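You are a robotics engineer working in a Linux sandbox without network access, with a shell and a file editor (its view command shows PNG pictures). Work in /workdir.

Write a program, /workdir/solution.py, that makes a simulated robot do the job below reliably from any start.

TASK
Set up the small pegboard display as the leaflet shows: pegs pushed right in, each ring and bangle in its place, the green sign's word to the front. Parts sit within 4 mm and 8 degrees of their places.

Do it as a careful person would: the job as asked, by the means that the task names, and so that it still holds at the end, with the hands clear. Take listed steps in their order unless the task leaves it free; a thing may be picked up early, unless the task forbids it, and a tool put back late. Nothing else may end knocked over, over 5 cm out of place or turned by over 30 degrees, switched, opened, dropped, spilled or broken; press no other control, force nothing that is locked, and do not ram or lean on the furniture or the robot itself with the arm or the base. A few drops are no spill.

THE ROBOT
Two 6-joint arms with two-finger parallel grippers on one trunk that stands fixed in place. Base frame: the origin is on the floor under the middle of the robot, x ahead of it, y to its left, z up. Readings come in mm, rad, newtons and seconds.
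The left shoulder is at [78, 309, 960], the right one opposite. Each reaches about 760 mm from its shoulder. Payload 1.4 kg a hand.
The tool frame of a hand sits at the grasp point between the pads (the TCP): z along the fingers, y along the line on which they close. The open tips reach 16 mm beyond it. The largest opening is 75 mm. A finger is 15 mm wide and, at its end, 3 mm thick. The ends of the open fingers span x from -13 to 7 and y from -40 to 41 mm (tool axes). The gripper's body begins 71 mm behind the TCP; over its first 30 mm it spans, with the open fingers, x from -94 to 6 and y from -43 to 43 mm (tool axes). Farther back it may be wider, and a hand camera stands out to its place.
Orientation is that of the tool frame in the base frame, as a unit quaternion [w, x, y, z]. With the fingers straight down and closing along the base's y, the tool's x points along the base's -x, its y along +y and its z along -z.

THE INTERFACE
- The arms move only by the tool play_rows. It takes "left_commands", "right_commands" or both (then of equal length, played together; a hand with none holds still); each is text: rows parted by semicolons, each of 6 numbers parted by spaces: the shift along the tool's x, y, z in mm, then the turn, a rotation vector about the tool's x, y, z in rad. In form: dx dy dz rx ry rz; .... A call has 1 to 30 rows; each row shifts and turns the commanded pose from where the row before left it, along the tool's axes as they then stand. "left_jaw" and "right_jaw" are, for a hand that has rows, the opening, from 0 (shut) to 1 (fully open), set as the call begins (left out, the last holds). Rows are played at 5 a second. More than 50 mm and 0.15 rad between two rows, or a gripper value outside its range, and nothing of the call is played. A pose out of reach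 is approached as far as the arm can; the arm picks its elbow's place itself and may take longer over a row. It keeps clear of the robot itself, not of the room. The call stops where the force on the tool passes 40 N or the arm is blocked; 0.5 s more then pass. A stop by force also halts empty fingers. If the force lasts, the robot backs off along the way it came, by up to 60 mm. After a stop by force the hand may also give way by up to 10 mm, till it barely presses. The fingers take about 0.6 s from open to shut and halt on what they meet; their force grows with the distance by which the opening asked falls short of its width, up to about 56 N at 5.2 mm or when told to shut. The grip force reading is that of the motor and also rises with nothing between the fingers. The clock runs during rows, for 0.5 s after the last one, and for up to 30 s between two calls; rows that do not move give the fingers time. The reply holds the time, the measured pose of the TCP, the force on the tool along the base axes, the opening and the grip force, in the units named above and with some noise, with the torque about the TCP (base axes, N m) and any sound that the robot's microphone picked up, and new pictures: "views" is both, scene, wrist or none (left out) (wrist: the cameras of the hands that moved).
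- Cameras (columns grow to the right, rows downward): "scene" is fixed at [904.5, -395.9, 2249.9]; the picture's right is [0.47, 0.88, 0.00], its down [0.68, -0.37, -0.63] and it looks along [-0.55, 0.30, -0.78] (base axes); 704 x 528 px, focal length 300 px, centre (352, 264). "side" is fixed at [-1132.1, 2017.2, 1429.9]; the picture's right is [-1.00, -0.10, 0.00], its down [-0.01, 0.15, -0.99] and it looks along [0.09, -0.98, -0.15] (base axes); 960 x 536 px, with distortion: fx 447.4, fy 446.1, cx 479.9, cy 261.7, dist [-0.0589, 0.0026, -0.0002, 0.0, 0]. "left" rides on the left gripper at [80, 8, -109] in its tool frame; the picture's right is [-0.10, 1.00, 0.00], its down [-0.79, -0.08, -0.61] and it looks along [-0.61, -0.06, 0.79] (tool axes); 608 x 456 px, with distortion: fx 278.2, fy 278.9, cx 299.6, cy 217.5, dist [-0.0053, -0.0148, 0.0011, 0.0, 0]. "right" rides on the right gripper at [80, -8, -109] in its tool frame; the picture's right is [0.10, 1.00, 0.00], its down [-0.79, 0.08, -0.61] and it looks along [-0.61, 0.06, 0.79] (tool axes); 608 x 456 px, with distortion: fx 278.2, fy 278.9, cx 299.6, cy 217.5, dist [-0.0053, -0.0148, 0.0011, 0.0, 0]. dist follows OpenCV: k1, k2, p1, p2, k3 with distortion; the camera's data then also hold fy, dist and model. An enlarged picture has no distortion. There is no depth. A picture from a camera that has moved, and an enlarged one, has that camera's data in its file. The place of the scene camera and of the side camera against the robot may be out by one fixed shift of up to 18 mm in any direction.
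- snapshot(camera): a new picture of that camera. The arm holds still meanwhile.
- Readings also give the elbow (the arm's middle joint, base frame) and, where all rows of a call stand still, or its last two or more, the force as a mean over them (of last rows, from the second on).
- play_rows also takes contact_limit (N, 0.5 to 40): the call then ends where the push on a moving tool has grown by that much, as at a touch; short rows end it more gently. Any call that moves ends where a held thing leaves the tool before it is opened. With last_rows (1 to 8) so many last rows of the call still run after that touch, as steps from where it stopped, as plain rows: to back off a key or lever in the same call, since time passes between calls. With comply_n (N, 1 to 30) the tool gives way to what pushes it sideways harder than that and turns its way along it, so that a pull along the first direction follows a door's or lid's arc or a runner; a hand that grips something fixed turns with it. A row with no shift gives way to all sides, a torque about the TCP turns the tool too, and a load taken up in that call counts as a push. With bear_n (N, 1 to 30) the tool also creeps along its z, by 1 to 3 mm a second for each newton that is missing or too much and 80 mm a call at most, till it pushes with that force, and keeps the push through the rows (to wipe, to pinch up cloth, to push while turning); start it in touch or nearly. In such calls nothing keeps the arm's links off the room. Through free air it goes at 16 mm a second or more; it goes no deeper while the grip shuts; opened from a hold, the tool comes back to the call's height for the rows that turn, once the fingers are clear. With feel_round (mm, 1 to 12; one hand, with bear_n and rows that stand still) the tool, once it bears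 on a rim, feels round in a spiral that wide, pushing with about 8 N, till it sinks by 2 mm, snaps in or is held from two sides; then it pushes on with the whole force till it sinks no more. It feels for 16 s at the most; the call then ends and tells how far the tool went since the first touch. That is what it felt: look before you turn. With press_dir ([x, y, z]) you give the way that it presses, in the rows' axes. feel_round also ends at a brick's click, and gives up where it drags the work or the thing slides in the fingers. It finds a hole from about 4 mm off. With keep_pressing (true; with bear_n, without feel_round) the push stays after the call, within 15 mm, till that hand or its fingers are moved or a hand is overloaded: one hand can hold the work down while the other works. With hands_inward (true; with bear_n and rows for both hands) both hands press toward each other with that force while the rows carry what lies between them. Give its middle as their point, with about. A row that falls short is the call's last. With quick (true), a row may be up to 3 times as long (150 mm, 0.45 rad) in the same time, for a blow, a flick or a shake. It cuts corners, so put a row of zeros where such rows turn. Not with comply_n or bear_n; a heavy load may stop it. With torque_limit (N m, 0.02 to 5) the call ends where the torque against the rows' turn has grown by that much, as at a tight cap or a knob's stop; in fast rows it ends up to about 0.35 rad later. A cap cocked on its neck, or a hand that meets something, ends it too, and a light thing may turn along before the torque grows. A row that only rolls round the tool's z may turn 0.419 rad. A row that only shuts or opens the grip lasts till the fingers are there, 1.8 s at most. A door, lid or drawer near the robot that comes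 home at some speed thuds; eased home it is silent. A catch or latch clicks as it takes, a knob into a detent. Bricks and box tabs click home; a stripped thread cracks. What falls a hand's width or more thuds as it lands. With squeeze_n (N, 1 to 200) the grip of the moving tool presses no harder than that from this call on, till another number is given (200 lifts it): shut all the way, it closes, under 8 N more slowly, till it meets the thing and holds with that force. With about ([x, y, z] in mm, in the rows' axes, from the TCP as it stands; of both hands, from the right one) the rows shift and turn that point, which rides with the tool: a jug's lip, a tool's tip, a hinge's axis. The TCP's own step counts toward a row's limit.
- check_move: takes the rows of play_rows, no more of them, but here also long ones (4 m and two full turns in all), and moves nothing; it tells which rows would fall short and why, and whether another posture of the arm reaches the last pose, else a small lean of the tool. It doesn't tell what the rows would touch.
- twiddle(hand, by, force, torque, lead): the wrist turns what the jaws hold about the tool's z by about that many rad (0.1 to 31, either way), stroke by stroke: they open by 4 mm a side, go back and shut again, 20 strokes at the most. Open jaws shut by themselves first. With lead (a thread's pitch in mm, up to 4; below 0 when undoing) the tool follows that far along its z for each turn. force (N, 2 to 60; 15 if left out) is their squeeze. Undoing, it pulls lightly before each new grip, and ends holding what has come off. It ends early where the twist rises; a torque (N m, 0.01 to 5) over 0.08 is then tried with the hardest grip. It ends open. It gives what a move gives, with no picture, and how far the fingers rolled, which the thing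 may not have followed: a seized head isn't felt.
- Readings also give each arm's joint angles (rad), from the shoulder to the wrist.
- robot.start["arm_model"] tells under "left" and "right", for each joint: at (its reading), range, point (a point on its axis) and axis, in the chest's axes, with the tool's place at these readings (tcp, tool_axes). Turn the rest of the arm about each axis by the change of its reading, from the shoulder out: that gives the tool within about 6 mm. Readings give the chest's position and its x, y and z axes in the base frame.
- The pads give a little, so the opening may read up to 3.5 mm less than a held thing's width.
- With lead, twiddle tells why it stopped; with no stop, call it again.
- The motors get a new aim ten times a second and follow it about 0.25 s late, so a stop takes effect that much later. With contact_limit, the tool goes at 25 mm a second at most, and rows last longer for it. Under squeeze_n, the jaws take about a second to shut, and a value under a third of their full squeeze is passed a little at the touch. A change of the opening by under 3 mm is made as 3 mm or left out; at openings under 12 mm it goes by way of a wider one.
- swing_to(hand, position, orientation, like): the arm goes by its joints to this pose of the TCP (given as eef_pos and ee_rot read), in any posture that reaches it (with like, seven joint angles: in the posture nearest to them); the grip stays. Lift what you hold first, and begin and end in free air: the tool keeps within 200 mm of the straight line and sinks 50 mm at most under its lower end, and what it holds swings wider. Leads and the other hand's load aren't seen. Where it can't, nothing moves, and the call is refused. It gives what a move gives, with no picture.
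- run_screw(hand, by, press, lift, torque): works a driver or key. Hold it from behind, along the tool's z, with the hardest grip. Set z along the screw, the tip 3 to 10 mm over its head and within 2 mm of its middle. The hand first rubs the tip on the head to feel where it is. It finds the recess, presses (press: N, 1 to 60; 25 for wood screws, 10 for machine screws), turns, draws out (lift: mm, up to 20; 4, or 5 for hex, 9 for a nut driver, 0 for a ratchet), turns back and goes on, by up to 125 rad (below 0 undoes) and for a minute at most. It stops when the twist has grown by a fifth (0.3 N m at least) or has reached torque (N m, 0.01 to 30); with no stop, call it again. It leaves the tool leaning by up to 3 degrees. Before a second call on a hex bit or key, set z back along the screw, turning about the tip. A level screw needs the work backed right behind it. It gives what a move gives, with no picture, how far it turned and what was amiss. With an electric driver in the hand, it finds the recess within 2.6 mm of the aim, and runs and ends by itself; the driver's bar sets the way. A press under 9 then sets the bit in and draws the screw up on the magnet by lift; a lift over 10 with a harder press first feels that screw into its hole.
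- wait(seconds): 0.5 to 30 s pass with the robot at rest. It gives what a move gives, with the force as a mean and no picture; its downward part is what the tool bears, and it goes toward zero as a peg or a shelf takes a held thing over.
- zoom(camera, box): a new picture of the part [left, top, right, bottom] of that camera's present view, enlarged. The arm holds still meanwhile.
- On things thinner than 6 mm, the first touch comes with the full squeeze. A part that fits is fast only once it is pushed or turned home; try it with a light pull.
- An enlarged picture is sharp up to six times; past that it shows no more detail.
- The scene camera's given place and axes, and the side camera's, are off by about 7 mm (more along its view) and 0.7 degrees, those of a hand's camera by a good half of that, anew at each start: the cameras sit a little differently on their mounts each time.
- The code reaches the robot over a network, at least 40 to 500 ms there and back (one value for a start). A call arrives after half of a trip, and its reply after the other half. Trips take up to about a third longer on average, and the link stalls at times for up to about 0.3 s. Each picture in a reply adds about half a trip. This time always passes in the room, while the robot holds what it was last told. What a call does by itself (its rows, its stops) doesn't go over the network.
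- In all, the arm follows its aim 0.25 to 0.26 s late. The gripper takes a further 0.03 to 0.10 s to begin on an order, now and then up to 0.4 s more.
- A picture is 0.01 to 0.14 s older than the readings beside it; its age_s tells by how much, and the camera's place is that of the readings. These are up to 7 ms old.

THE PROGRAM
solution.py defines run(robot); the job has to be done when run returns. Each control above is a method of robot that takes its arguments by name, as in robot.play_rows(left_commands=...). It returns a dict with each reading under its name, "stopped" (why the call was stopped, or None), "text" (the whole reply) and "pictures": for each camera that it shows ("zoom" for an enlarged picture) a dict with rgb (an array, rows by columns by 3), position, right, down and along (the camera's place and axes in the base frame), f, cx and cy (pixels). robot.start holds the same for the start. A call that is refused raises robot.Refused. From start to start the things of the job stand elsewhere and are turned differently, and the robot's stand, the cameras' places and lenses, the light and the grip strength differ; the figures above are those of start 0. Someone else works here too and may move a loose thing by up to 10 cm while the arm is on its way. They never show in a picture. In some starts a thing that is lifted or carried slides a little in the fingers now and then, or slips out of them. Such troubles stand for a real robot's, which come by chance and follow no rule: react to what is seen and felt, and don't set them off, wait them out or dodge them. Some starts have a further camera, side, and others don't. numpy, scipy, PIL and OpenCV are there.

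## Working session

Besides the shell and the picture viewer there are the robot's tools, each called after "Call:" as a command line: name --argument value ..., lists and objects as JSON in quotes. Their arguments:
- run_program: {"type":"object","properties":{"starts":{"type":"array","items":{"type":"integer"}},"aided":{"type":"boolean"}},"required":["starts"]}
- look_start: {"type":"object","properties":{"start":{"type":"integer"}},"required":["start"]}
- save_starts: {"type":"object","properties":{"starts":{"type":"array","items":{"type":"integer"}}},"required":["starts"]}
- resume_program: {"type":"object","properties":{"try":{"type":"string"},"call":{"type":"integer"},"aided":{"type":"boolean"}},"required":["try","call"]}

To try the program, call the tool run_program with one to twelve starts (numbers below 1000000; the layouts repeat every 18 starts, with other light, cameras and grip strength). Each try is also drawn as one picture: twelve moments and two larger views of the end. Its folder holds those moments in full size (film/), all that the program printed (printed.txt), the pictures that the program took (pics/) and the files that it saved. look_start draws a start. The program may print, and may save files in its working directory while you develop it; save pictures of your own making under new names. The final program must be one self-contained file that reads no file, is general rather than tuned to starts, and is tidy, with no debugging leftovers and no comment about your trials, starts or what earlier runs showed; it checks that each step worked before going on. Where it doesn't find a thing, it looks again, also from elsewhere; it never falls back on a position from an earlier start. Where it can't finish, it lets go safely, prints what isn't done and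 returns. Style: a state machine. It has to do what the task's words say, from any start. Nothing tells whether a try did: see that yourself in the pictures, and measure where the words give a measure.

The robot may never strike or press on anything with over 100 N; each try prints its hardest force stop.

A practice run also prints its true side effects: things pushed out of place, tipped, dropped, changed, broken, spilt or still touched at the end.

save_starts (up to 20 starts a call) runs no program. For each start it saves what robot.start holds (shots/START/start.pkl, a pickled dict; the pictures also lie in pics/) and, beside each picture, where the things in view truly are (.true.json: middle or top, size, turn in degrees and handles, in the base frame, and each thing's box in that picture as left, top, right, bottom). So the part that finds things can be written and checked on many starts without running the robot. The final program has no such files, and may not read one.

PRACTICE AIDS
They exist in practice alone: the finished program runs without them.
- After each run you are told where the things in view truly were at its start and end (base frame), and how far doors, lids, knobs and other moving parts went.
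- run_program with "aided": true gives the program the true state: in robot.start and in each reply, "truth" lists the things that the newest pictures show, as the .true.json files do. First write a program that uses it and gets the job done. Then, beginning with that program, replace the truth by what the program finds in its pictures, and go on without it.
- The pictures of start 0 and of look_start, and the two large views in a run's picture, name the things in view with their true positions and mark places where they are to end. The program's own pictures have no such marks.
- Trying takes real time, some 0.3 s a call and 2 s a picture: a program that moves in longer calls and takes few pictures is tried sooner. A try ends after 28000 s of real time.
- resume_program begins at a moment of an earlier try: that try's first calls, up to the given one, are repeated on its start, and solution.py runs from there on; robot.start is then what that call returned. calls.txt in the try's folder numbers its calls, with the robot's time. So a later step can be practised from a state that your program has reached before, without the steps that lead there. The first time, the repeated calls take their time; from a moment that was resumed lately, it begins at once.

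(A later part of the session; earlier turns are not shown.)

```bash
cd /workdir && cat dev/job.py
```

```text
from act import *
from contextlib import suppress
from enum import Enum, auto
#BEGIN


# ---------------------------------------------------------------- the job

SURVEY = {
    "right": [[-0.34, -0.23, 2.52, 0.54, 0.75, 1.67], [0.59, 0.58, 1.29, 0.74, 1.14, 1.46],
              [1.01, 0.34, 1.33, 1.12, 1.49, 0.37], [0.29, 0.54, 1.17, 1.2, 1.81, -0.19],
              [0.88, 0.69, 0.84, 1.11, 1.96, -1.36], [0.56, 0.32, 1.38, 1.26, 2.06, -1.69],
              [1.35, -0.16, 2.02, 1.26, 2.31, -1.6], [1.34, -0.8, 2.34, 0.92, 2.13, -1.59],
              [1.1, 0.21, 2.22, 0.79, 2.3, -1.15], [1.24, 0.33, 2.3, -0.3, 2.42, -1.72],
              [0.72, 0.09, 2.54, -0.3, 2.03, -1.58], [0.4, -0.3, 2.2, 0.6, 1.57, 0.0]],
    "left": [[0.39, -0.24, 2.05, 0.85, 2.32, -1.57], [0.22, 0.09, 1.68, 1.29, 2.26, -1.71],
             [-0.62, 0.72, 0.9, 0.99, 1.86, -1.77], [-0.85, 0.55, 1.0, 1.27, 1.69, 0.12],
             [-0.16, 0.28, 1.16, 1.33, 1.53, 0.3], [-1.4, 0.34, 1.31, 1.33, 1.03, 1.41],
             [-0.87, 0.57, 1.12, 0.8, 1.27, 1.72], [-1.3, 0.21, 1.67, 1.27, 0.93, 1.53],
             [-1.12, 0.48, 2.11, -0.05, 0.72, 1.59], [-1.4, 0.1, 2.35, -0.2, 1.0, 1.3],
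             [-1.32, -0.5, 2.25, 1.13, 0.77, 1.6], [-0.7, -0.5, 2.0, 0.9, 1.57, 0.0]]}
# Until the bench has been seen, the arms keep out of where low things, the board and the leaflet may stand.
UNSEEN = [Box(shift(665, 0, 750), (535, 1000, 50)), Box(shift(515, 325, 845), (315, 175, 145)),
          Box(shift(885, 0, 840), (315, 1000, 140))]
PATIENCE = 8


def parked(arm):
    return np.array([0.6 * arm.sign, -0.6, 1.9, 1.2, np.pi / 2, 0])


class Goal:
    """Where a thing is to go: its final pose on another thing, or a pose at which it rests on the bench."""

    def __init__(self, thing, host, local):
        self.thing, self.host, self.local, self.final = thing, host, local, host is not None
        self.placed, self.done, self.troubles, self.picks = False, False, 0, 0

    @property
    def place(self):
        return self.local if self.host is None else self.host.pose @ self.local

    def station(self, board):
        return destination(self.thing, self.place, board) if self.final else lying(self.thing, self.place)

    def misfit(self):
        """Distance (mm) and angle (degrees) of the thing from its place."""
        off = inv(self.place) @ self.thing.pose
        if isinstance(self.thing.shape, Turned):
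            angle = np.degrees(np.arccos(min(abs(off[2, 2]) if self.thing.shape.bore else off[2, 2], 1)))
        else:
            angle = min(np.degrees(np.linalg.norm(log((off @ like)[:3, :3]))) for like in self.thing.likes())
        return np.linalg.norm(off[:3, 3]), angle


def leaflet(bench):
    """The steps of the leaflet in their order."""
    board, cones, rings = bench.board, bench.all("cone"), bench.all("ring")
    rings = min(rings, rings[::-1], key=lambda r: sum(np.sum((a.pose - b.pose)[:3, 3] ** 2) for a, b in zip(r, cones)))
    return ([Goal(board, bench.foot, SEAT)]
            + [Goal(peg, board, peg_place(hole)) for peg, hole in zip(bench.all("peg"), PEG_HOLES)]
            + [Goal(bench.shelf, board, SHELF_PLACE)]
            + [goal for ring, cone, recess in zip(rings, cones, RECESSES)
               for goal in (Goal(ring, cone, RING_PLACE), Goal(cone, bench.shelf, recess))]
            + [Goal(bangle, board, bangle_place(bangle.kind)) for bangle in bench.all("bangle")]
            + [Goal(bench.sign, board, SIGN_PLACE)])


class State(Enum):
    SURVEY = auto()
    PREPARE = auto()
    SLIDE = auto()
    CHOOSE = auto()
    PICK = auto()
    CARRY = auto()
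    HAND_OVER = auto()
    PLACE = auto()
    CHECK = auto()
    RECOVER = auto()
    SEARCH = auto()
    INSPECT = auto()
    FINISH = auto()


class Job:
    """The state machine. Each state is the method of its name and returns the next state."""

    def __init__(self, robot):
        self.arms = left, right = [Arm(robot, "left"), Arm(robot, "right")]
        left.other, right.other = right, left
        self.bench, self.steps = None, []
        self.step = self.goal = self.like = self.meeting = self.viewer = self.trouble = self.missing = None
        self.course, self.aside, self.prepared, self.slides = None, None, False, 0
        self.exits = {left: [], right: []}

    def run(self, state=State.SURVEY):
        while state is not None:
            state = self.enter(state)

    def enter(self, state):
        try:
            return getattr(self, state.name.lower())()
        except Trouble as trouble:
            print("%s: %s" % (state.name.lower(), trouble))
            self.trouble = trouble
            return None if state is State.FINISH else State.RECOVER

    # ------------------------------------------------------------ helpers of the states

    def withdraw(self, arm):
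        """Backs out of a tight place by the way that was noted on coming in."""
        exits, self.exits[arm] = self.exits[arm], []
        for T in exits:
            move(arm, T)

    def park(self, arm):
        self.withdraw(arm)
        if np.abs(arm.q - parked(arm)).max() > 0.15:
            arm.go(parked(arm), self.bench.solids())

    def travel(self, arm, goal):
        """Takes an arm, with what it holds, by a free way to a pose or posture."""
        held = next((t for t in self.bench.things if t.holder is arm), None)
        self.withdraw(arm)
        if not any(t.holder is arm.other for t in self.bench.things):
            self.park(arm.other)
        upright = held.local[:3, 2] if held and held.kind in ("cone", "board") else None
        arm.go(goal, self.bench.solids(), 20.0 if held is self.bench.board else 35.0, upright=upright)

    def planned_board(self):
        """The pose that the board has or will have in the foot."""
        if self.bench.board.carrier is self.bench.foot:
            return self.bench.board.pose
        return (self.bench.foot.pose if self.course is None else standing(self.course[-1])) @ SEAT

    def later(self, thing):
        """The solids that will be there when a thing's turn comes."""
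        bench, F = self.bench, self.planned_board() @ inv(SEAT)
        order = [bench.foot] + [step.thing for step in self.steps]
        mounted = [(t, T) for t, T in [(bench.foot, F)] + display(bench, F) if order.index(t) < order.index(thing)]
        return [s for t, T in mounted for s in t.solids(T)] + bench.solids(thing, *(t for t, _ in mounted))

    def transfer(self):
        thing = self.step.thing
        if self.aside is None:
            return Transfer(self.bench, self.arms, thing, self.step.station(self.planned_board()))
        B = self.planned_board()
        T = next((T for t, T in display(self.bench, B @ inv(SEAT)) if t is thing), self.step.place)
        return Transfer(self.bench, self.arms, thing, destination(thing, T, B), self.later(thing))

    def approach(self, arm, thing, grip, station, like):
        """Brings the open hand round a thing, looking at it on the way; tells whether it had stayed in its place."""
        self.withdraw(arm)
        arm.escape(self.bench.solids())
        arm.grip(grip.opening, rows=2)
        seen = thing is self.missing
        for hover in (1, 0):
            before, stops = thing.pose, station().backed(station().poses[like] @ grip.pose)
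            if hover:
                self.travel(arm, stops[hover])
            else:
                move(arm, stops[hover])
            self.exits[arm] = list(stops[1:])
            shows = sight(self.bench, thing, [picture(arm, around(thing, 40 if hover else 15))])
            seen = seen or shows
            if shows is False or not (hover or seen):
                raise Lost(thing)
            if np.linalg.norm(thing.pose[:3, 3] - before[:3, 3]) > 7:
                return False
        tool = station().poses[like] @ grip.pose
        self.exits[arm] = list(station().backed(tool))
        back = unit(self.exits[arm][0][:3, 3] - tool[:3, 3])
        if thing.kind == "foot":
            close_in(arm, moved(tool, 8 * back), 2 * back)
            move(arm, tool, 4.0, learn=0)
        else:
            close_in(arm, tool, 3 * back)
        return True

    def inspect_hand(self, thing):
        """Measures how a thing sits in the hand. The board is too near the hand's camera for that."""
        view = picture(thing.holder, around(thing, 10))
        if not holds(thing.holder, thing.grip):
            raise Lost(thing)
        if thing is not self.bench.board and not sight(self.bench, thing, [view]):
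            sight(self.bench, thing, [view], 14.0)
        bear(self.bench, thing)

    def view_from(self, point, direction, distance, screens):
        """Brings the camera of an empty hand to see a point from about a direction; returns that arm."""
        free = [arm for arm in self.arms if not any(t.holder is arm for t in self.bench.things)]
        for arm in sorted(free, key=lambda a: np.linalg.norm(a.base[:3, 3] - point - distance * unit(direction))):
            q = vantage(arm, point, direction, distance, self.bench.solids(), screens)
            if q is not None:
                self.travel(arm, q)
                return arm
        raise Trouble("no camera gets the view that is needed")

    def watcher(self, arm, goal):
        """The hand whose camera shows a thing at its place; the other hand is brought there if it is needed."""
        if not goal.final or goal.thing.kind not in ("board", "sign"):
            return arm
        point = apply(goal.place, (0, 0, -60) if goal.thing.kind == "board" else (0, 0, -30))
        direction = goal.place[:3, :3] @ (-1, 0.4 * arm.other.sign, 0.5 if goal.thing.kind == "board" else 0.1)
        q = vantage(arm.other, point, direction, 290.0, self.bench.solids(), [])
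        if q is None:
            raise Trouble("the other hand cannot see the %s" % goal.thing.kind)
        arm.other.go(q, self.bench.solids())
        return arm.other

    def observe(self, viewer, goal):
        """Measures a thing near its place and the thing that it goes on, both in one picture; tells whether it shows."""
        thing, host, bench = goal.thing, goal.host, self.bench
        points = np.vstack([around(thing, 8), apply(goal.place, CORNERS * (thing.shape.half + 8))])
        if host is bench.board:
            span = [9, 135, 90] if thing is bench.sign else [9, 55, 55]
            points = np.vstack([points, apply(host.pose, CORNERS * span + goal.local[:3, 3] * [0, 1, 1])])
        if host is bench.shelf:
            points = np.vstack([points, around(host, 4)])
        view = picture(viewer, points)
        if thing.holder and not holds(thing.holder, thing.grip):
            raise Lost(thing)
        if host is bench.shelf:
            sight(bench, bench.board, [view])
        if host is not None and sight(bench, host, [view]) is False:
            raise Lost(host)
        shows = sight(bench, thing, [view]) or sight(bench, thing, [view], 14.0)
        if thing.holder:
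            if shows is False:
                raise Lost(thing)
            bear(bench, thing)
        return shows

    # ------------------------------------------------------------ the states

    def survey(self):
        left, right = self.arms
        left.follow([left.q - [0, 0.3, 0, 0, 0, 0]])
        left.go(parked(left), UNSEEN)
        views = []
        for arm in (right, left):
            for q in SURVEY[arm.name]:
                arm.go(q, UNSEEN)
                views.append(picture(arm))
            arm.go(parked(arm), UNSEEN)
        calibrate(views)
        balance(views)
        self.bench = Bench([Thing(kind, T) for kind, T in inventory(views)], views)
        self.steps = leaflet(self.bench)
        for arm in self.arms:
            arm.postures = easy_postures(arm)
        return State.PREPARE

    def prepare(self):
        """Gets the foot to where the arms reach all of the display, and fetches what the display would shut in."""
        bench = self.bench
        self.step, self.aside = self.steps[0], None
        awkward, corners, blocking = awkwardness(bench, self.arms, bench.foot.pose), [], []
        if awkward > 2.1 + 0.3 * self.slides:
            corners, blocking = foot_plan(bench, self.arms)
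        if corners and awkward > awkwardness(bench, self.arms, standing(corners[-1])) + 0.4:
            self.course = np.vstack([corners[0]] + [sweep(a, b)[1:] for a, b in zip(corners, corners[1:])])
            if not blocking:
                return State.SLIDE
            thing, keep_out = blocking[0], [Box(F, FOOT.half + 10) for F in standing(self.course[::-2])]
        else:
            self.course, keep_out = None, []
            thing = next((s.thing for s in self.steps if s.thing.kind != "board" and self.shut_in(s.thing)), None)
            if thing is None:
                self.prepared = True
                return State.CHOOSE
        self.step, self.aside = next(s for s in self.steps if s.thing is thing), keep_out
        return State.PICK

    def shut_in(self, thing):
        """Whether the hands will not get at a thing once the parts before it are mounted."""
        solids, uses = self.later(thing), [source(self.bench, thing)]
        if thing.kind == "cone":
            uses = [(uses[0][0], [g for g in GRIPS["cone"] if g.places]),
                    (Station(thing.pose @ RING_PLACE @ thing.likes(), [45 * UP]), GRIPS["ring"])]
        return any(min(rate(arm, grips, station, solids).min() for arm in self.arms) > 3.5 for station, grips in uses)

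    def slide(self):
        bench, foot = self.bench, self.bench.foot
        self.slides += 1
        arm, grip, n = stroke(bench, self.arms, self.course)
        if arm is None:
            raise Trouble("no hand can slide the foot")
        if self.approach(arm, foot, grip, lambda: Station(foot.pose, [0 * UP]), 0):
            arm.grip(0)
            if holds(arm, grip):
                drag(arm, foot, grip, self.course[:n])
            unload(arm)
            arm.grip(grip.opening)
            self.exits[arm] = [moved(arm.pose, d) for d in ABOVE]
            self.withdraw(arm)
            if not sight(bench, foot, [picture(arm)], 14.0):
                raise Lost(foot)
        return State.PREPARE

    def choose(self):
        if not self.prepared:
            return State.PREPARE
        self.step, self.aside = next((s for s in self.steps if not s.done), None), None
        return State.INSPECT if self.step is None else State.CHECK if self.step.placed else State.PICK

    def pick(self):
        bench, thing, plan = self.bench, self.step.thing, self.transfer()
        self.step.picks += 1
        if self.step.picks > 2 * PATIENCE:
            return State.FINISH
        cost, arm, grip, like = plan.pick() if self.aside is None else (np.inf, None, None, None)
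        if arm is None:
            cost, arm, grip, like = plan.pick(plan.rests(self.aside))
        if arm is None:
            raise Trouble("no hand can take the %s" % thing.kind)
        if not self.approach(arm, thing, grip, lambda: source(bench, thing)[0], like):
            return State.PICK
        station = source(bench, thing)[0]
        arm.grip(0, grip.squeeze)
        if not holds(arm, grip):
            arm.grip(grip.opening)
            raise Lost(thing)
        attach(bench, thing, station.poses[like], arm, grip)
        self.exits[arm] = [moved(arm.pose, d) for d in station.way]
        self.withdraw(arm)
        return State.CARRY

    def carry(self):
        """Measures how the thing sits in the hand and decides how it gets on from there."""
        thing, plan = self.step.thing, self.transfer()
        arm = thing.holder
        self.inspect_hand(thing)
        grip = Grip(inv(thing.local), thing.grip.opening, thing.grip.width, places=thing.grip.places)
        if self.aside is None:
            costs = plan.placing(arm, [grip])[0]
            if np.isfinite(costs.min()):
                self.goal, self.like = self.step, int(costs.argmin())
                return State.PLACE
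            cost, *self.meeting = plan.handing(arm, grip)
            if np.isfinite(cost):
                return State.HAND_OVER
        rests = plan.rests(self.aside)
        costs = rate(arm, [grip], rests, plan.solids)[0]
        if np.isinf(costs.min()):
            raise Trouble("the %s cannot be set down" % thing.kind)
        self.goal, self.like = Goal(thing, None, rests.poses[costs.argmin()]), 0
        return State.PLACE

    def hand_over(self):
        bench, thing, (posture, grip) = self.bench, self.step.thing, self.meeting
        giver, taker = thing.holder, thing.holder.other
        self.travel(giver, posture)
        self.inspect_hand(thing)
        tool = thing.pose @ grip.pose
        taker.grip(grip.opening, rows=2)
        self.travel(taker, tool @ shift(z=-55))
        self.exits[taker] = [tool @ shift(z=-55)]
        if not sight(bench, thing, [picture(taker, around(thing, 10))]):
            raise Lost(thing)
        tool = thing.pose @ grip.pose
        close_in(taker, tool, -3 * tool[:3, 2], 1.0)
        taker.grip(0)
        if not holds(taker, grip):
            taker.grip(grip.opening)
            raise Trouble("the other hand misses the %s" % thing.kind)
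        opening, self.exits[taker] = thing.grip.opening, []
        attach(bench, thing, thing.pose, taker, grip)
        unload(giver)
        giver.grip(opening)
        self.exits[giver] = [giver.pose @ shift(z=-55)]
        self.park(giver)
        return State.CARRY

    def place(self):
        bench, goal, thing = self.bench, self.goal, self.goal.thing
        arm = thing.holder

        def station():
            return goal.station(self.planned_board())

        def stops():
            return [moved(station().poses[self.like] @ inv(thing.local), d) for d in station().way]

        self.travel(arm, stops()[1])
        viewer = self.watcher(arm, goal)
        self.observe(viewer, goal)
        self.exits[arm] = stops()[1:]
        move(arm, stops()[0])
        for _ in range(3):
            self.observe(viewer, goal)
            if np.linalg.norm(thing.pose[:3, 3] - (stops()[0] @ thing.local)[:3, 3]) < 4.0:
                break
            arm.settle(stops()[0], thing.local[:3, 3], 1.5, 30.0)
        self.exits[arm] = stops()
        place = station().poses[self.like]
        if goal.final and thing is bench.board:
            seat_board(arm, thing, place)
        elif goal.final and thing is bench.sign:
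            seat_sign(arm, thing, place)
            self.centre_sign(arm, viewer, goal)
        elif goal.final and thing.kind == "peg":
            seat_peg(bench, arm, thing, lambda: station().poses[self.like])
        elif goal.final and thing.kind == "ring":
            lower(arm, thing, place, (20.0, 7.0), 2.0)
        else:
            lower(arm, thing, place, [6.0 if goal.final and thing is bench.shelf else 4.0])
        unload(arm)
        arm.rest()
        thing.put(goal.place if goal.final else thing.pose, goal.host)
        goal.placed = True
        self.exits[arm] = list(station().backed(arm.pose))
        arm.grip(thing.grip.opening)
        if goal.final and thing.kind == "peg":
            press_peg(bench, arm, thing, thing.pose)
        self.withdraw(arm)
        if not goal.final:
            if self.observe(arm, goal) is False:
                raise Lost(thing)
            return State.CHOOSE
        self.viewer = viewer
        return State.CHECK

    def centre_sign(self, arm, viewer, goal):
        """Slides the sign along the board's edge to the middle and presses it down."""
        sign = goal.thing
        for _ in range(3):
            self.observe(viewer, goal)
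            off = (inv(goal.place) @ sign.pose)[:3, 3]
            if off[2] > 7:
                raise Trouble("the sign does not straddle the board")
            if abs(off[1]) < 1.0:
                break
            axes = goal.place[:3, :3].T
            arm.settle(moved(goal.place @ inv(sign.local), UP), sign.local[:3, 3], 0.7, 40.0, axes * [[0.3], [1], [0.3]], 6)
        arm.forces = {"press": (sign.local[:3, 3], -3 * UP)}
        arm.rest()

    def check(self):
        """Measures whether a thing that has been let go sits in its place."""
        step, viewer, self.viewer = self.step, self.viewer, None
        if viewer is None or not self.observe(viewer, step):
            direction = self.planned_board()[:3, :3] @ (-1, 0.5 * (-1) ** step.troubles, 0.6)
            viewer = self.view_from(step.place[:3, 3], direction, 220.0, self.bench.screens(step.thing, step.host))
            if not self.observe(viewer, step):
                raise Lost(step.thing)
        distance, angle = step.misfit()
        step.done = step.placed = distance < 3.0 and angle < 6.8
        if not step.done:
            raise Trouble("the %s is off by %.1f mm and %.0f degrees" % (step.thing.kind, distance, angle))
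        return State.CHOOSE

    def recover(self):
        """Backs out, and goes on from where the thing now is."""
        self.step.troubles += 1
        if self.step.troubles > PATIENCE:
            return State.FINISH
        thing = self.step.thing
        arm = thing.holder
        if arm:
            arm.forces.pop("press", None)
            arm.rest(2)
            if not holds(arm, thing.grip):
                unload(arm)
                thing.put(thing.pose)
                self.trouble = Lost(thing)
        for arm in self.arms:
            self.withdraw(arm)
        if isinstance(self.trouble, Lost) and not self.trouble.thing.holder:
            self.missing = self.trouble.thing
            return State.SEARCH
        return State.CARRY if thing.holder else State.CHOOSE

    def search(self):
        bench = self.bench
        thing = bench.foot if self.missing.carrier is bench.foot else self.missing
        middle = np.r_[thing.pose[:2, 3], TABLE + 20]
        area = tuple(middle[[0, 0, 1, 1]] + np.array([-1, 1, -1, 1]) * (130 + thing.shape.half.max()))
        free = [arm for arm in self.arms if not any(t.holder is arm for t in bench.things)]
        arm, views = min(free, key=lambda a: np.linalg.norm(a.base[:3, 3] - middle)), []
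        rise = 0.4 if thing is bench.board else 1
        for direction in ((-0.3, 0, 1), (-0.6, -0.7, rise), (-0.6, 0.7, rise), (0, -1, rise)):
            q = vantage(arm, middle, direction, 260.0, bench.solids(), bench.screens(thing))
            if q is not None:
                self.travel(arm, q)
                views.append(picture(arm))
                if len(views) > 1 and relocate(bench, thing, views, area):
                    for step in self.steps:
                        step.placed &= step.thing is not thing
                        step.done &= step.thing is not thing and (step.host is not thing or thing is bench.foot)
                    self.prepared &= thing is not bench.foot or bench.board.carrier is not None
                    return State.CARRY if self.step.thing.holder else State.CHOOSE
        raise Lost(thing)

    def inspect(self):
        return State.FINISH

    def finish(self):
        """Sets down whatever is still held, takes the hands away and tells what is left undone."""
        for thing in [t for t in (self.bench.things if self.bench else []) if t.holder]:
            arm = thing.holder
            with suppress(Trouble):
                self.put_down(thing)
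            arm.grip(thing.grip.opening)
        for arm in self.arms if self.bench else []:
            with suppress(Trouble):
                self.park(arm)
        for step in self.steps:
            if not step.done:
                print("not done: the %s is not in its place" % step.thing.kind)

    def put_down(self, thing):
        arm, solids = thing.holder, self.bench.solids()
        spots = [T @ like for T in free_spots(thing, solids, self.bench.foot.pose) for like in thing.likes()]
        if spots:
            costs = rate(arm, [Grip(inv(thing.local), thing.grip.opening, 0)], Station(spots, [30 * UP]), solids)[0]
            if np.isfinite(costs.min()):
                self.travel(arm, moved(spots[costs.argmin()] @ inv(thing.local), 30 * UP))
                lower(arm, thing, spots[costs.argmin()])
        thing.put(thing.pose)
        unload(arm)


def run(robot):
    Job(robot).run()
```

```bash
cd /workdir && cat dev/act.py
```

```text
from plan import *
#BEGIN


# ---------------------------------------------------------------- looking

# How freely a mounted thing may shift (mm) along and turn (degrees) about the display's axes.
PLAY = {"board": (3, 3, 1, 0.3, 1.5, 1), "peg": (4, 0.3, 0.3, 0.1, 1.2, 0.8), "shelf": (3, 0.7, 0.7, 0.5, 2, 1),
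        "cone": (2, 2, 0.7, 2, 2, 0.1), "ring": (0.7, 0.7, 2.5, 4, 4, 0.1), "bangle": (4, 1, 0.7, 0.1, 3, 5),
        "sign": (0.7, 4, 1.5, 1.5, 2, 0.5)}


class Lost(Trouble):
    """A thing is not where it was thought to be."""

    def __init__(self, thing):
        super().__init__("the %s is not where it was" % thing.kind)
        self.thing = thing


def around(thing, margin):
    return apply(thing.pose, CORNERS * (thing.shape.half + margin))


def picture(arm, points=None):
    """A picture from the hand at rest, enlarged round some points if they are given."""
    arm.rest(2)
    if points is not None:
        wide = View(arm, arm.robot.start["pictures"][arm.name])
        pixels = np.clip(wide.project(points), 0, wide.size)
        half = np.clip(np.max(np.ptp(pixels, axis=0) / wide.size), 1 / 6, 1) * wide.size / 2
        middle = np.clip((pixels.min(0) + pixels.max(0)) / 2, half, wide.size - half)
        if half[0] < 0.42 * wide.size[0]:
            box = [int(v) for v in np.r_[middle - half, middle + half]]
            return View(arm, arm.robot.zoom(camera=arm.name, box=box)["pictures"]["zoom"])
    return View(arm, arm.robot.snapshot(camera=arm.name)["pictures"][arm.name])


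def looseness(bench, thing, viewer, reach):
    """How freely a thing may shift (mm) and turn (degrees) along and about the axes of a frame, and that frame."""
    if thing.holder:
        play = {"peg": (1.2, 0.6, 1.2, 2.5, 5, 0.1), "bangle": (2, 0.8, 2, 4, 2.5, 1.5)}.get(thing.family, (2, 0.8, 2, 1.5, 2.5, 1.5))
        return play if thing.holder is viewer else (2, 2, 2, 1.5, 1.5, 1.5), thing.holder.pose @ shift(z=8)
    if thing.carrier is None:
        return resting_play(thing.kind, thing.pose, reach)
    pivot = apply(thing.pose, {"board": (0, 0, -105), "peg": (0, 0, 28)}.get(thing.family, (0, 0, 0)))
    return PLAY[thing.family], pose(bench.foot.pose[:3, :3], pivot)


def sight(bench, thing, views, reach=6.0):
    """Refits a thing where it is thought to be; tells whether the pictures bear it out, or None if it is hidden."""
    ringed = thing.kind == "cone" and len(bench.riders(thing)) > 1
    T, screens = thing.pose, bench.screens(*bench.riders(thing) if ringed else [thing], size=0)
    play, frame = looseness(bench, thing, views[0].arm, reach)

    def variants(S):
        """Long things also fit fairly well when slid along, and a held peg may have swivelled between the pads."""
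        if thing.kind == "peg":
            swivels = [frame @ turn("y", a) @ inv(frame) @ T for a in (-16, -8, 8, 16) if thing.holder]
            return swivels + [S @ shift(z=z) for z in (-5, 5)]
        slides = (-30, -20, -10, 10, 20, 30) if thing.carrier is None else (-6, 6) * (thing.kind == "sign")
        return [S @ shift(y=y) for y in slides if thing.shape.half[1] > 60]

    found = careful_fit(*((RINGED, None) if ringed else (thing.shape, thing.colour)), T, views, play, reach, screens, frame, variants)
    if found.seen < 24:
        return None
    if found.merit < 0.5 or (found.support < 0.45 and found.edges < (0.65 if thing.holder else 0.75)):
        return False
    if thing.holder is views[0].arm and thing.kind != "peg":
        # A part that is half hidden is measured worse than it was in free air.
        thing.seen = max(thing.seen, found.seen)
        if found.seen < 0.8 * thing.seen and np.linalg.norm(found.pose[:3, 3] - T[:3, 3]) < 4:
            return True
    if thing.carrier is bench.foot:
        bench.foot.put(standing(spot_of(found.pose @ inv(SEAT))))
    thing.put(found.pose, thing.carrier)
    return True


def relocate(bench, thing, views, area):
    """Searches an area of the bench for a thing that has been moved; tells whether it was found."""
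    others = [t.pose[:3, 3] for t in bench.all(thing.family) if t is not thing and t.kind == thing.kind]
    screens = bench.screens(*bench.riders(thing))
    for found in find(thing.kind, views, area, len(others) + 1, screens):
        T = found.pose
        if found.support > 0.65 and found.seen > 40 and all(np.linalg.norm(T[:3, 3] - p) > 15 for p in others):
            if thing.kind == "sign":
                T = faced(T, views, screens)
            thing.put(T)
            return True
    return False


def vantage(arm, point, direction, distance, solids, screens):
    """A posture from which the hand's camera sees a point from about a direction and a distance."""
    random = np.random.default_rng(2)
    n = 4000
    back = unit(unit(np.array(direction, float)) + random.normal(0, 0.3, (n, 3)))
    away = distance * random.uniform(0.8, 1.4, n)
    across = unit(np.cross(back, random.normal(0, 1, (n, 3))))
    cameras = np.tile(np.eye(4), (n, 1, 1))
    cameras[:, :3] = np.stack([across, np.cross(-back, across), -back, point + away[:, None] * back], -1)
    q = arm.solve(cameras @ turn("x", -20) @ inv(arm.mount))
    cost = np.sum((back - unit(np.array(direction, float))) ** 2, 1) * 8 + np.log(away / distance) ** 2 * 6 + 0.1 * np.abs(q[:, 5])
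    order = np.array([k for k in np.argsort(cost) if arm.room(q[k]) > 0.08][:300], int)
    if len(order):
        order = order[(arm.clearance(q[order], solids) > 24) & (arm.apart(q[order]) > 40)]
    for k in order:
        if not hidden(cameras[k, :3, 3], point[None], screens)[0]:
            return q[k]
    return None


# ---------------------------------------------------------------- handling

FRICTION = 0.42
WEIGHTS = {"foot": 7.5, "board": 5.7, "shelf": 0.65, "sign": 0.9, "bangle": 0.2}


def holds(arm, grip):
    return grip.width - 4.5 < arm.gap < grip.width + 3


def attach(bench, thing, T, arm, grip):
    """Notes that an arm has taken a thing which lay at T; the pads have centred it."""
    local = inv(arm.pose) @ T
    local[1, 3] -= apply(local, grip.pose[:3, 3])[1]
    thing.put(arm.pose @ local, arm)
    thing.grip, thing.seen = grip, 0
    bear(bench, thing)


def bear(bench, thing):
    """Has the arm allow for the bulk and the weight of what it holds."""
    arm = thing.holder
    arm.load = np.vstack([rider.balls(inv(arm.pose) @ rider.pose) for rider in bench.riders(thing)])
    arm.forces = {"weight": (thing.local[:3, 3], WEIGHTS.get(thing.family, 0.1) * UP)}


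def unload(arm):
    arm.load, arm.forces = np.zeros((0, 4)), {}


def move(arm, goal, step=15.0, **options):
    """Moves straight to a pose; a stop on the way is a trouble."""
    if not arm.line(goal, step, **options) or arm.short_of(goal):
        raise Trouble("the %s arm was held up" % arm.name)


def yield_to(arm, goal, step=4.0):
    """Aims at a pose without leading the joints, so that what the hand touches can guide it."""
    if not arm.send(arm.spaced([arm.aim(arm.to_read(arm.solve(goal)))], step)):
        raise Trouble("the %s arm was stopped" % arm.name)


def close_in(arm, goal, by, tolerance=1.2):
    """Brings the fingers exactly to a pose, coming from a shift of some millimetres."""
    move(arm, moved(goal, by), 10.0)
    arm.settle(goal, (0, 0, 10), tolerance, 25.0)


def tilted(thing, place, vertex, shift_by, about_x, about_y):
    """The tool pose with the held thing near its place, tilted about one of its vertices."""
    return place @ pose(p=np.add(vertex, shift_by)) @ turn("x", about_x) @ turn("y", about_y) @ pose(p=-vertex) @ inv(thing.local)


def seat_board(arm, board, place):
    """Puts one corner of the tilted board into the slot, against its corner, and then rights the board."""
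    vertex = np.array([-9, 130, -117.5])
    tip, weight = apply(board.local, vertex), arm.forces["weight"]

    def at(x, y, depth, about_x, about_y):
        return tilted(board, place, vertex, (x, y, 28 - depth), -about_x, -about_y)

    move(arm, at(4, -5, -8, 3, 10))
    arm.settle(at(4, -5, -8, 3, 10), tip, 1.5, 100)
    move(arm, at(4, -5, 8, 3, 10), 3.0, learn=0)
    arm.forces["press"] = (tip, place[:3, :3] @ [-1.5, 1.5, -1.5])
    for step in ((8, 3, 10), (9, 3, 7), (11, 3, 4), (13, 3, 2), (14, 3, 0), (15, 2, 0), (17, 1, 0), (22, 0, 0), (30, 0, 0)):
        yield_to(arm, at(0, 0, *step))
    arm.forces = {"weight": weight}
    yield_to(arm, at(0, 0, 40, 0, 0))
    arm.forces = {"press": (np.zeros(3), -12 * UP)}
    arm.rest()


def seat_sign(arm, sign, place):
    """Lays the front lip of the tilted sign against the board's face and then rights the sign."""
    side = np.sign(inv(sign.local)[1, 3] - 100 * inv(sign.local)[1, 2] + 1e-6)
    vertex = np.array([-9.8, 70 * side, -22.3])
    tip = apply(sign.local, vertex)

    def at(x, depth, about_x, about_y):
        return tilted(sign, place, vertex, (x, 0, 14 - depth), -about_x * side, -about_y)

    move(arm, at(-3, -4, 2, 10))
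    arm.settle(at(-3, -4, 2, 10), tip, 0.8, 70)
    move(arm, at(-3, 5, 2, 10), 3.0, learn=0)
    move(arm, at(2.5, 5.5, 2, 10), 3.0, learn=0)
    for step in ((2.5, 6.5, 2, 6), (2.5, 7.5, 2, 2), (2.5, 8, 2, 0), (2, 9, 1, 0), (1.5, 11, 0, 0), (0.8, 13, 0, 0)):
        move(arm, at(*step), 3.0, learn=0)


def give(bench, peg):
    """How far the board may lean back at the height of a peg before it stands firm."""
    return 2.0 + 0.03 * (peg.pose[2, 3] - bench.foot.pose[2, 3])


def sunk(peg, view, place):
    """How deep a peg is in its hole, told by how much of its thin end shows against the board."""
    near, z = unit(apply(inv(peg.pose), view.eye) * [1, 1, 0]), np.arange(23.5, 38.6, 0.5)
    lines = [apply(peg.pose, 4.9 * near + z[:, None] * UP), apply(peg.pose, 7 * near + (z[:, None] - 22) * UP),
             apply(place, circle(21.5 * UP, *np.eye(3)[:2], 15.0, len(z))[0])]
    end, body, board = tint(view.sample(view.blurred(0.5), np.array(lines))) * [0.3, 1, 1]
    showing = np.linalg.norm(end - np.median(board, 0), axis=1) - np.linalg.norm(end - np.median(body, 0), axis=1)
    return 38.8 - z[np.cumsum(np.r_[0, showing[:-1]]).argmax()]


def wiggle(arm, point, start, end, across, sway, phase=0.0, rows=28):
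    """Goes from one pose to another while the wrist sways a point of the tool to all sides in the plane of two axes."""
    n = np.arange(1, rows + 1)
    heading, size = phase + np.pi * n / rows, sway * np.sin(np.pi * n / 3.5)
    path = arm.solve(np.array([moved(end, max(0, 1 - 1.4 * k / rows) * (start - end)[:3, 3]) for k in n]))
    levers = across @ jacobian(arm.base, arm.q, apply(arm.pose, point))[:3, 3:5]
    path[:, 3:5] += np.c_[np.cos(heading), np.sin(heading)] * size[:, None] @ np.linalg.pinv(levers, 0.15).T
    if not arm.send(arm.lead(path)[0]):
        raise Trouble("the %s arm was stopped" % arm.name)


def seat_peg(bench, arm, peg, place):
    """Rubs the peg's tip lightly on the hole and works it in; after a miss it backs off and aims anew.

    place() gives the peg's present place. Positions are those of the tip, from the mouth of the hole."""
    def at(position):
        return place() @ pose(p=position - 17.3 * UP) @ inv(peg.local)

    def tip():
        return apply(peg.local, (0, 0, 38.8))

    def look():
        view = picture(arm, apply(peg.pose, CORNERS * [60, 60, 42] + [0, 0, 10]))
        if not holds(arm, peg.grip):
            raise Lost(peg)
        if not sight(bench, bench.board, [view], 9.0):
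            raise Lost(bench.board)
        sight(bench, peg, [view], 4.0)
        return view, apply(inv(place()) @ arm.pose, tip()) - 21.5 * UP

    # One camera tells the distance along its line of sight least well; a touch shows where the face seems to be.
    face, drift = -0.9, np.zeros(3)
    for attempt in range(7):
        move(arm, at(-5 * UP), 6.0, learn=0)
        ray = 21.5 * UP - apply(inv(place()), look()[0].eye)
        mouth = face * ray / ray[2]
        arm.settle(at(mouth - 1.5 * UP), tip(), 0.7, 20.0, tries=7)
        start, reached, stalls = mouth - drift, 0.0, 0
        arm.forces["press"] = (tip(), 1.0 * place()[:3, 2])
        while stalls < (3 if reached else 1):
            end = start + UP * (min(6.5, 17.5 - reached) if reached else give(bench, peg) / 2)
            wiggle(arm, tip(), at(start), at(end), place()[:3, :2].T, 3.3 + 0.3 * attempt + stalls, 0.9 * (attempt + stalls))
            view, start = look()
            depth = sunk(peg, view, place())
            if min(depth, start[2] + 1.5) > 12:
                return
            stalls, reached = (0, depth) if depth > max(reached + 1, 2.9) else (stalls + 1, reached)
        del arm.forces["press"]
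        move(arm, moved(arm.pose, -(reached + 4) * place()[:3, 2]), 3.0, learn=0)
        if not reached:
            face = (face + np.clip(start[2], -2.5, 1.5)) / 2
            drift = np.clip(0.5 * drift + 0.3 * (start - mouth), -2, 2) * [1, 1, 0]
    raise Trouble("a peg does not find its hole")


def press_peg(bench, arm, peg, place):
    """Pushes a peg right in with the tips of the shut fingers."""
    axis, R, tip = place[:3, 2], arm.pose[:3, :3], np.array([5.0, 0, 16])
    touch = pose(R, apply(place, (0, 0, -39)) - R @ tip)
    move(arm, moved(touch, -14 * axis))
    arm.grip(0, rows=4)
    arm.settle(moved(touch, -10 * axis), tip, 1.2, 10.0)
    move(arm, moved(touch, give(bench, peg) * axis), 3.0, learn=0)


def lower(arm, thing, place, heights=(4.0,), end=-0.8):
    """Centres the held thing at some heights over its place and brings it down to the end height."""
    goal = place @ inv(thing.local)
    for height in heights:
        move(arm, moved(goal, (height + 2) * UP), 6.0)
        if arm.settle(moved(goal, height * UP), thing.local[:3, 3], 0.7, 30.0, np.diag([1, 1, 0.5])) > 2.5:
            raise Trouble("the %s does not come to rest over its place" % thing.kind)
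    move(arm, moved(goal, end * UP), 3.0, learn=0)


def drag(arm, foot, grip, way):
    """Slides the pinched foot along a way of spots. The arm bears part of its weight and makes up for the friction."""
    soles, ahead, aim = CORNERS[::2] * [50, 135, 17], np.zeros(3), spot_of(foot.pose)
    local = inv(arm.pose) @ foot.pose
    lift = 3.0 if abs(grip.pose[1, 3]) > 60 else 5.0
    shares = np.maximum(WEIGHTS["foot"] - lift * (1 + soles[:, 1] * grip.pose[1, 3] / 135 ** 2), 0) / 4
    for spot in list(way[4:-2:4]) + [way[-1]] * 3:
        headings = unit(apply(standing(spot), soles) - apply(foot.pose, soles))
        arm.forces = dict(enumerate(zip(apply(local, soles), FRICTION * shares[:, None] * headings)))
        arm.forces["weight"] = (np.array([0, 0, 12.0]), lift * UP)
        path = arm.solve(standing(sweep(aim, spot + ahead)[1:]) @ inv(local))
        if arm.room(path).min() < -0.02 or not arm.follow(path, 6.0, learn=0):
            return
        aim = spot + ahead
        foot.put(standing(spot_of(arm.pose @ local)))
        lag = spot - spot_of(foot.pose)
        lag[2] = (lag[2] + 180) % 360 - 180
        if not holds(arm, grip) or np.any(np.abs(lag) > [35, 35, 14]):
            return
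        if np.all(spot == way[-1]) and np.all(np.abs(lag) < [3, 4, 1.2]):
            return
        ahead = np.clip(ahead + 0.8 * lag, [-20, -20, -10], [20, 20, 10])
```

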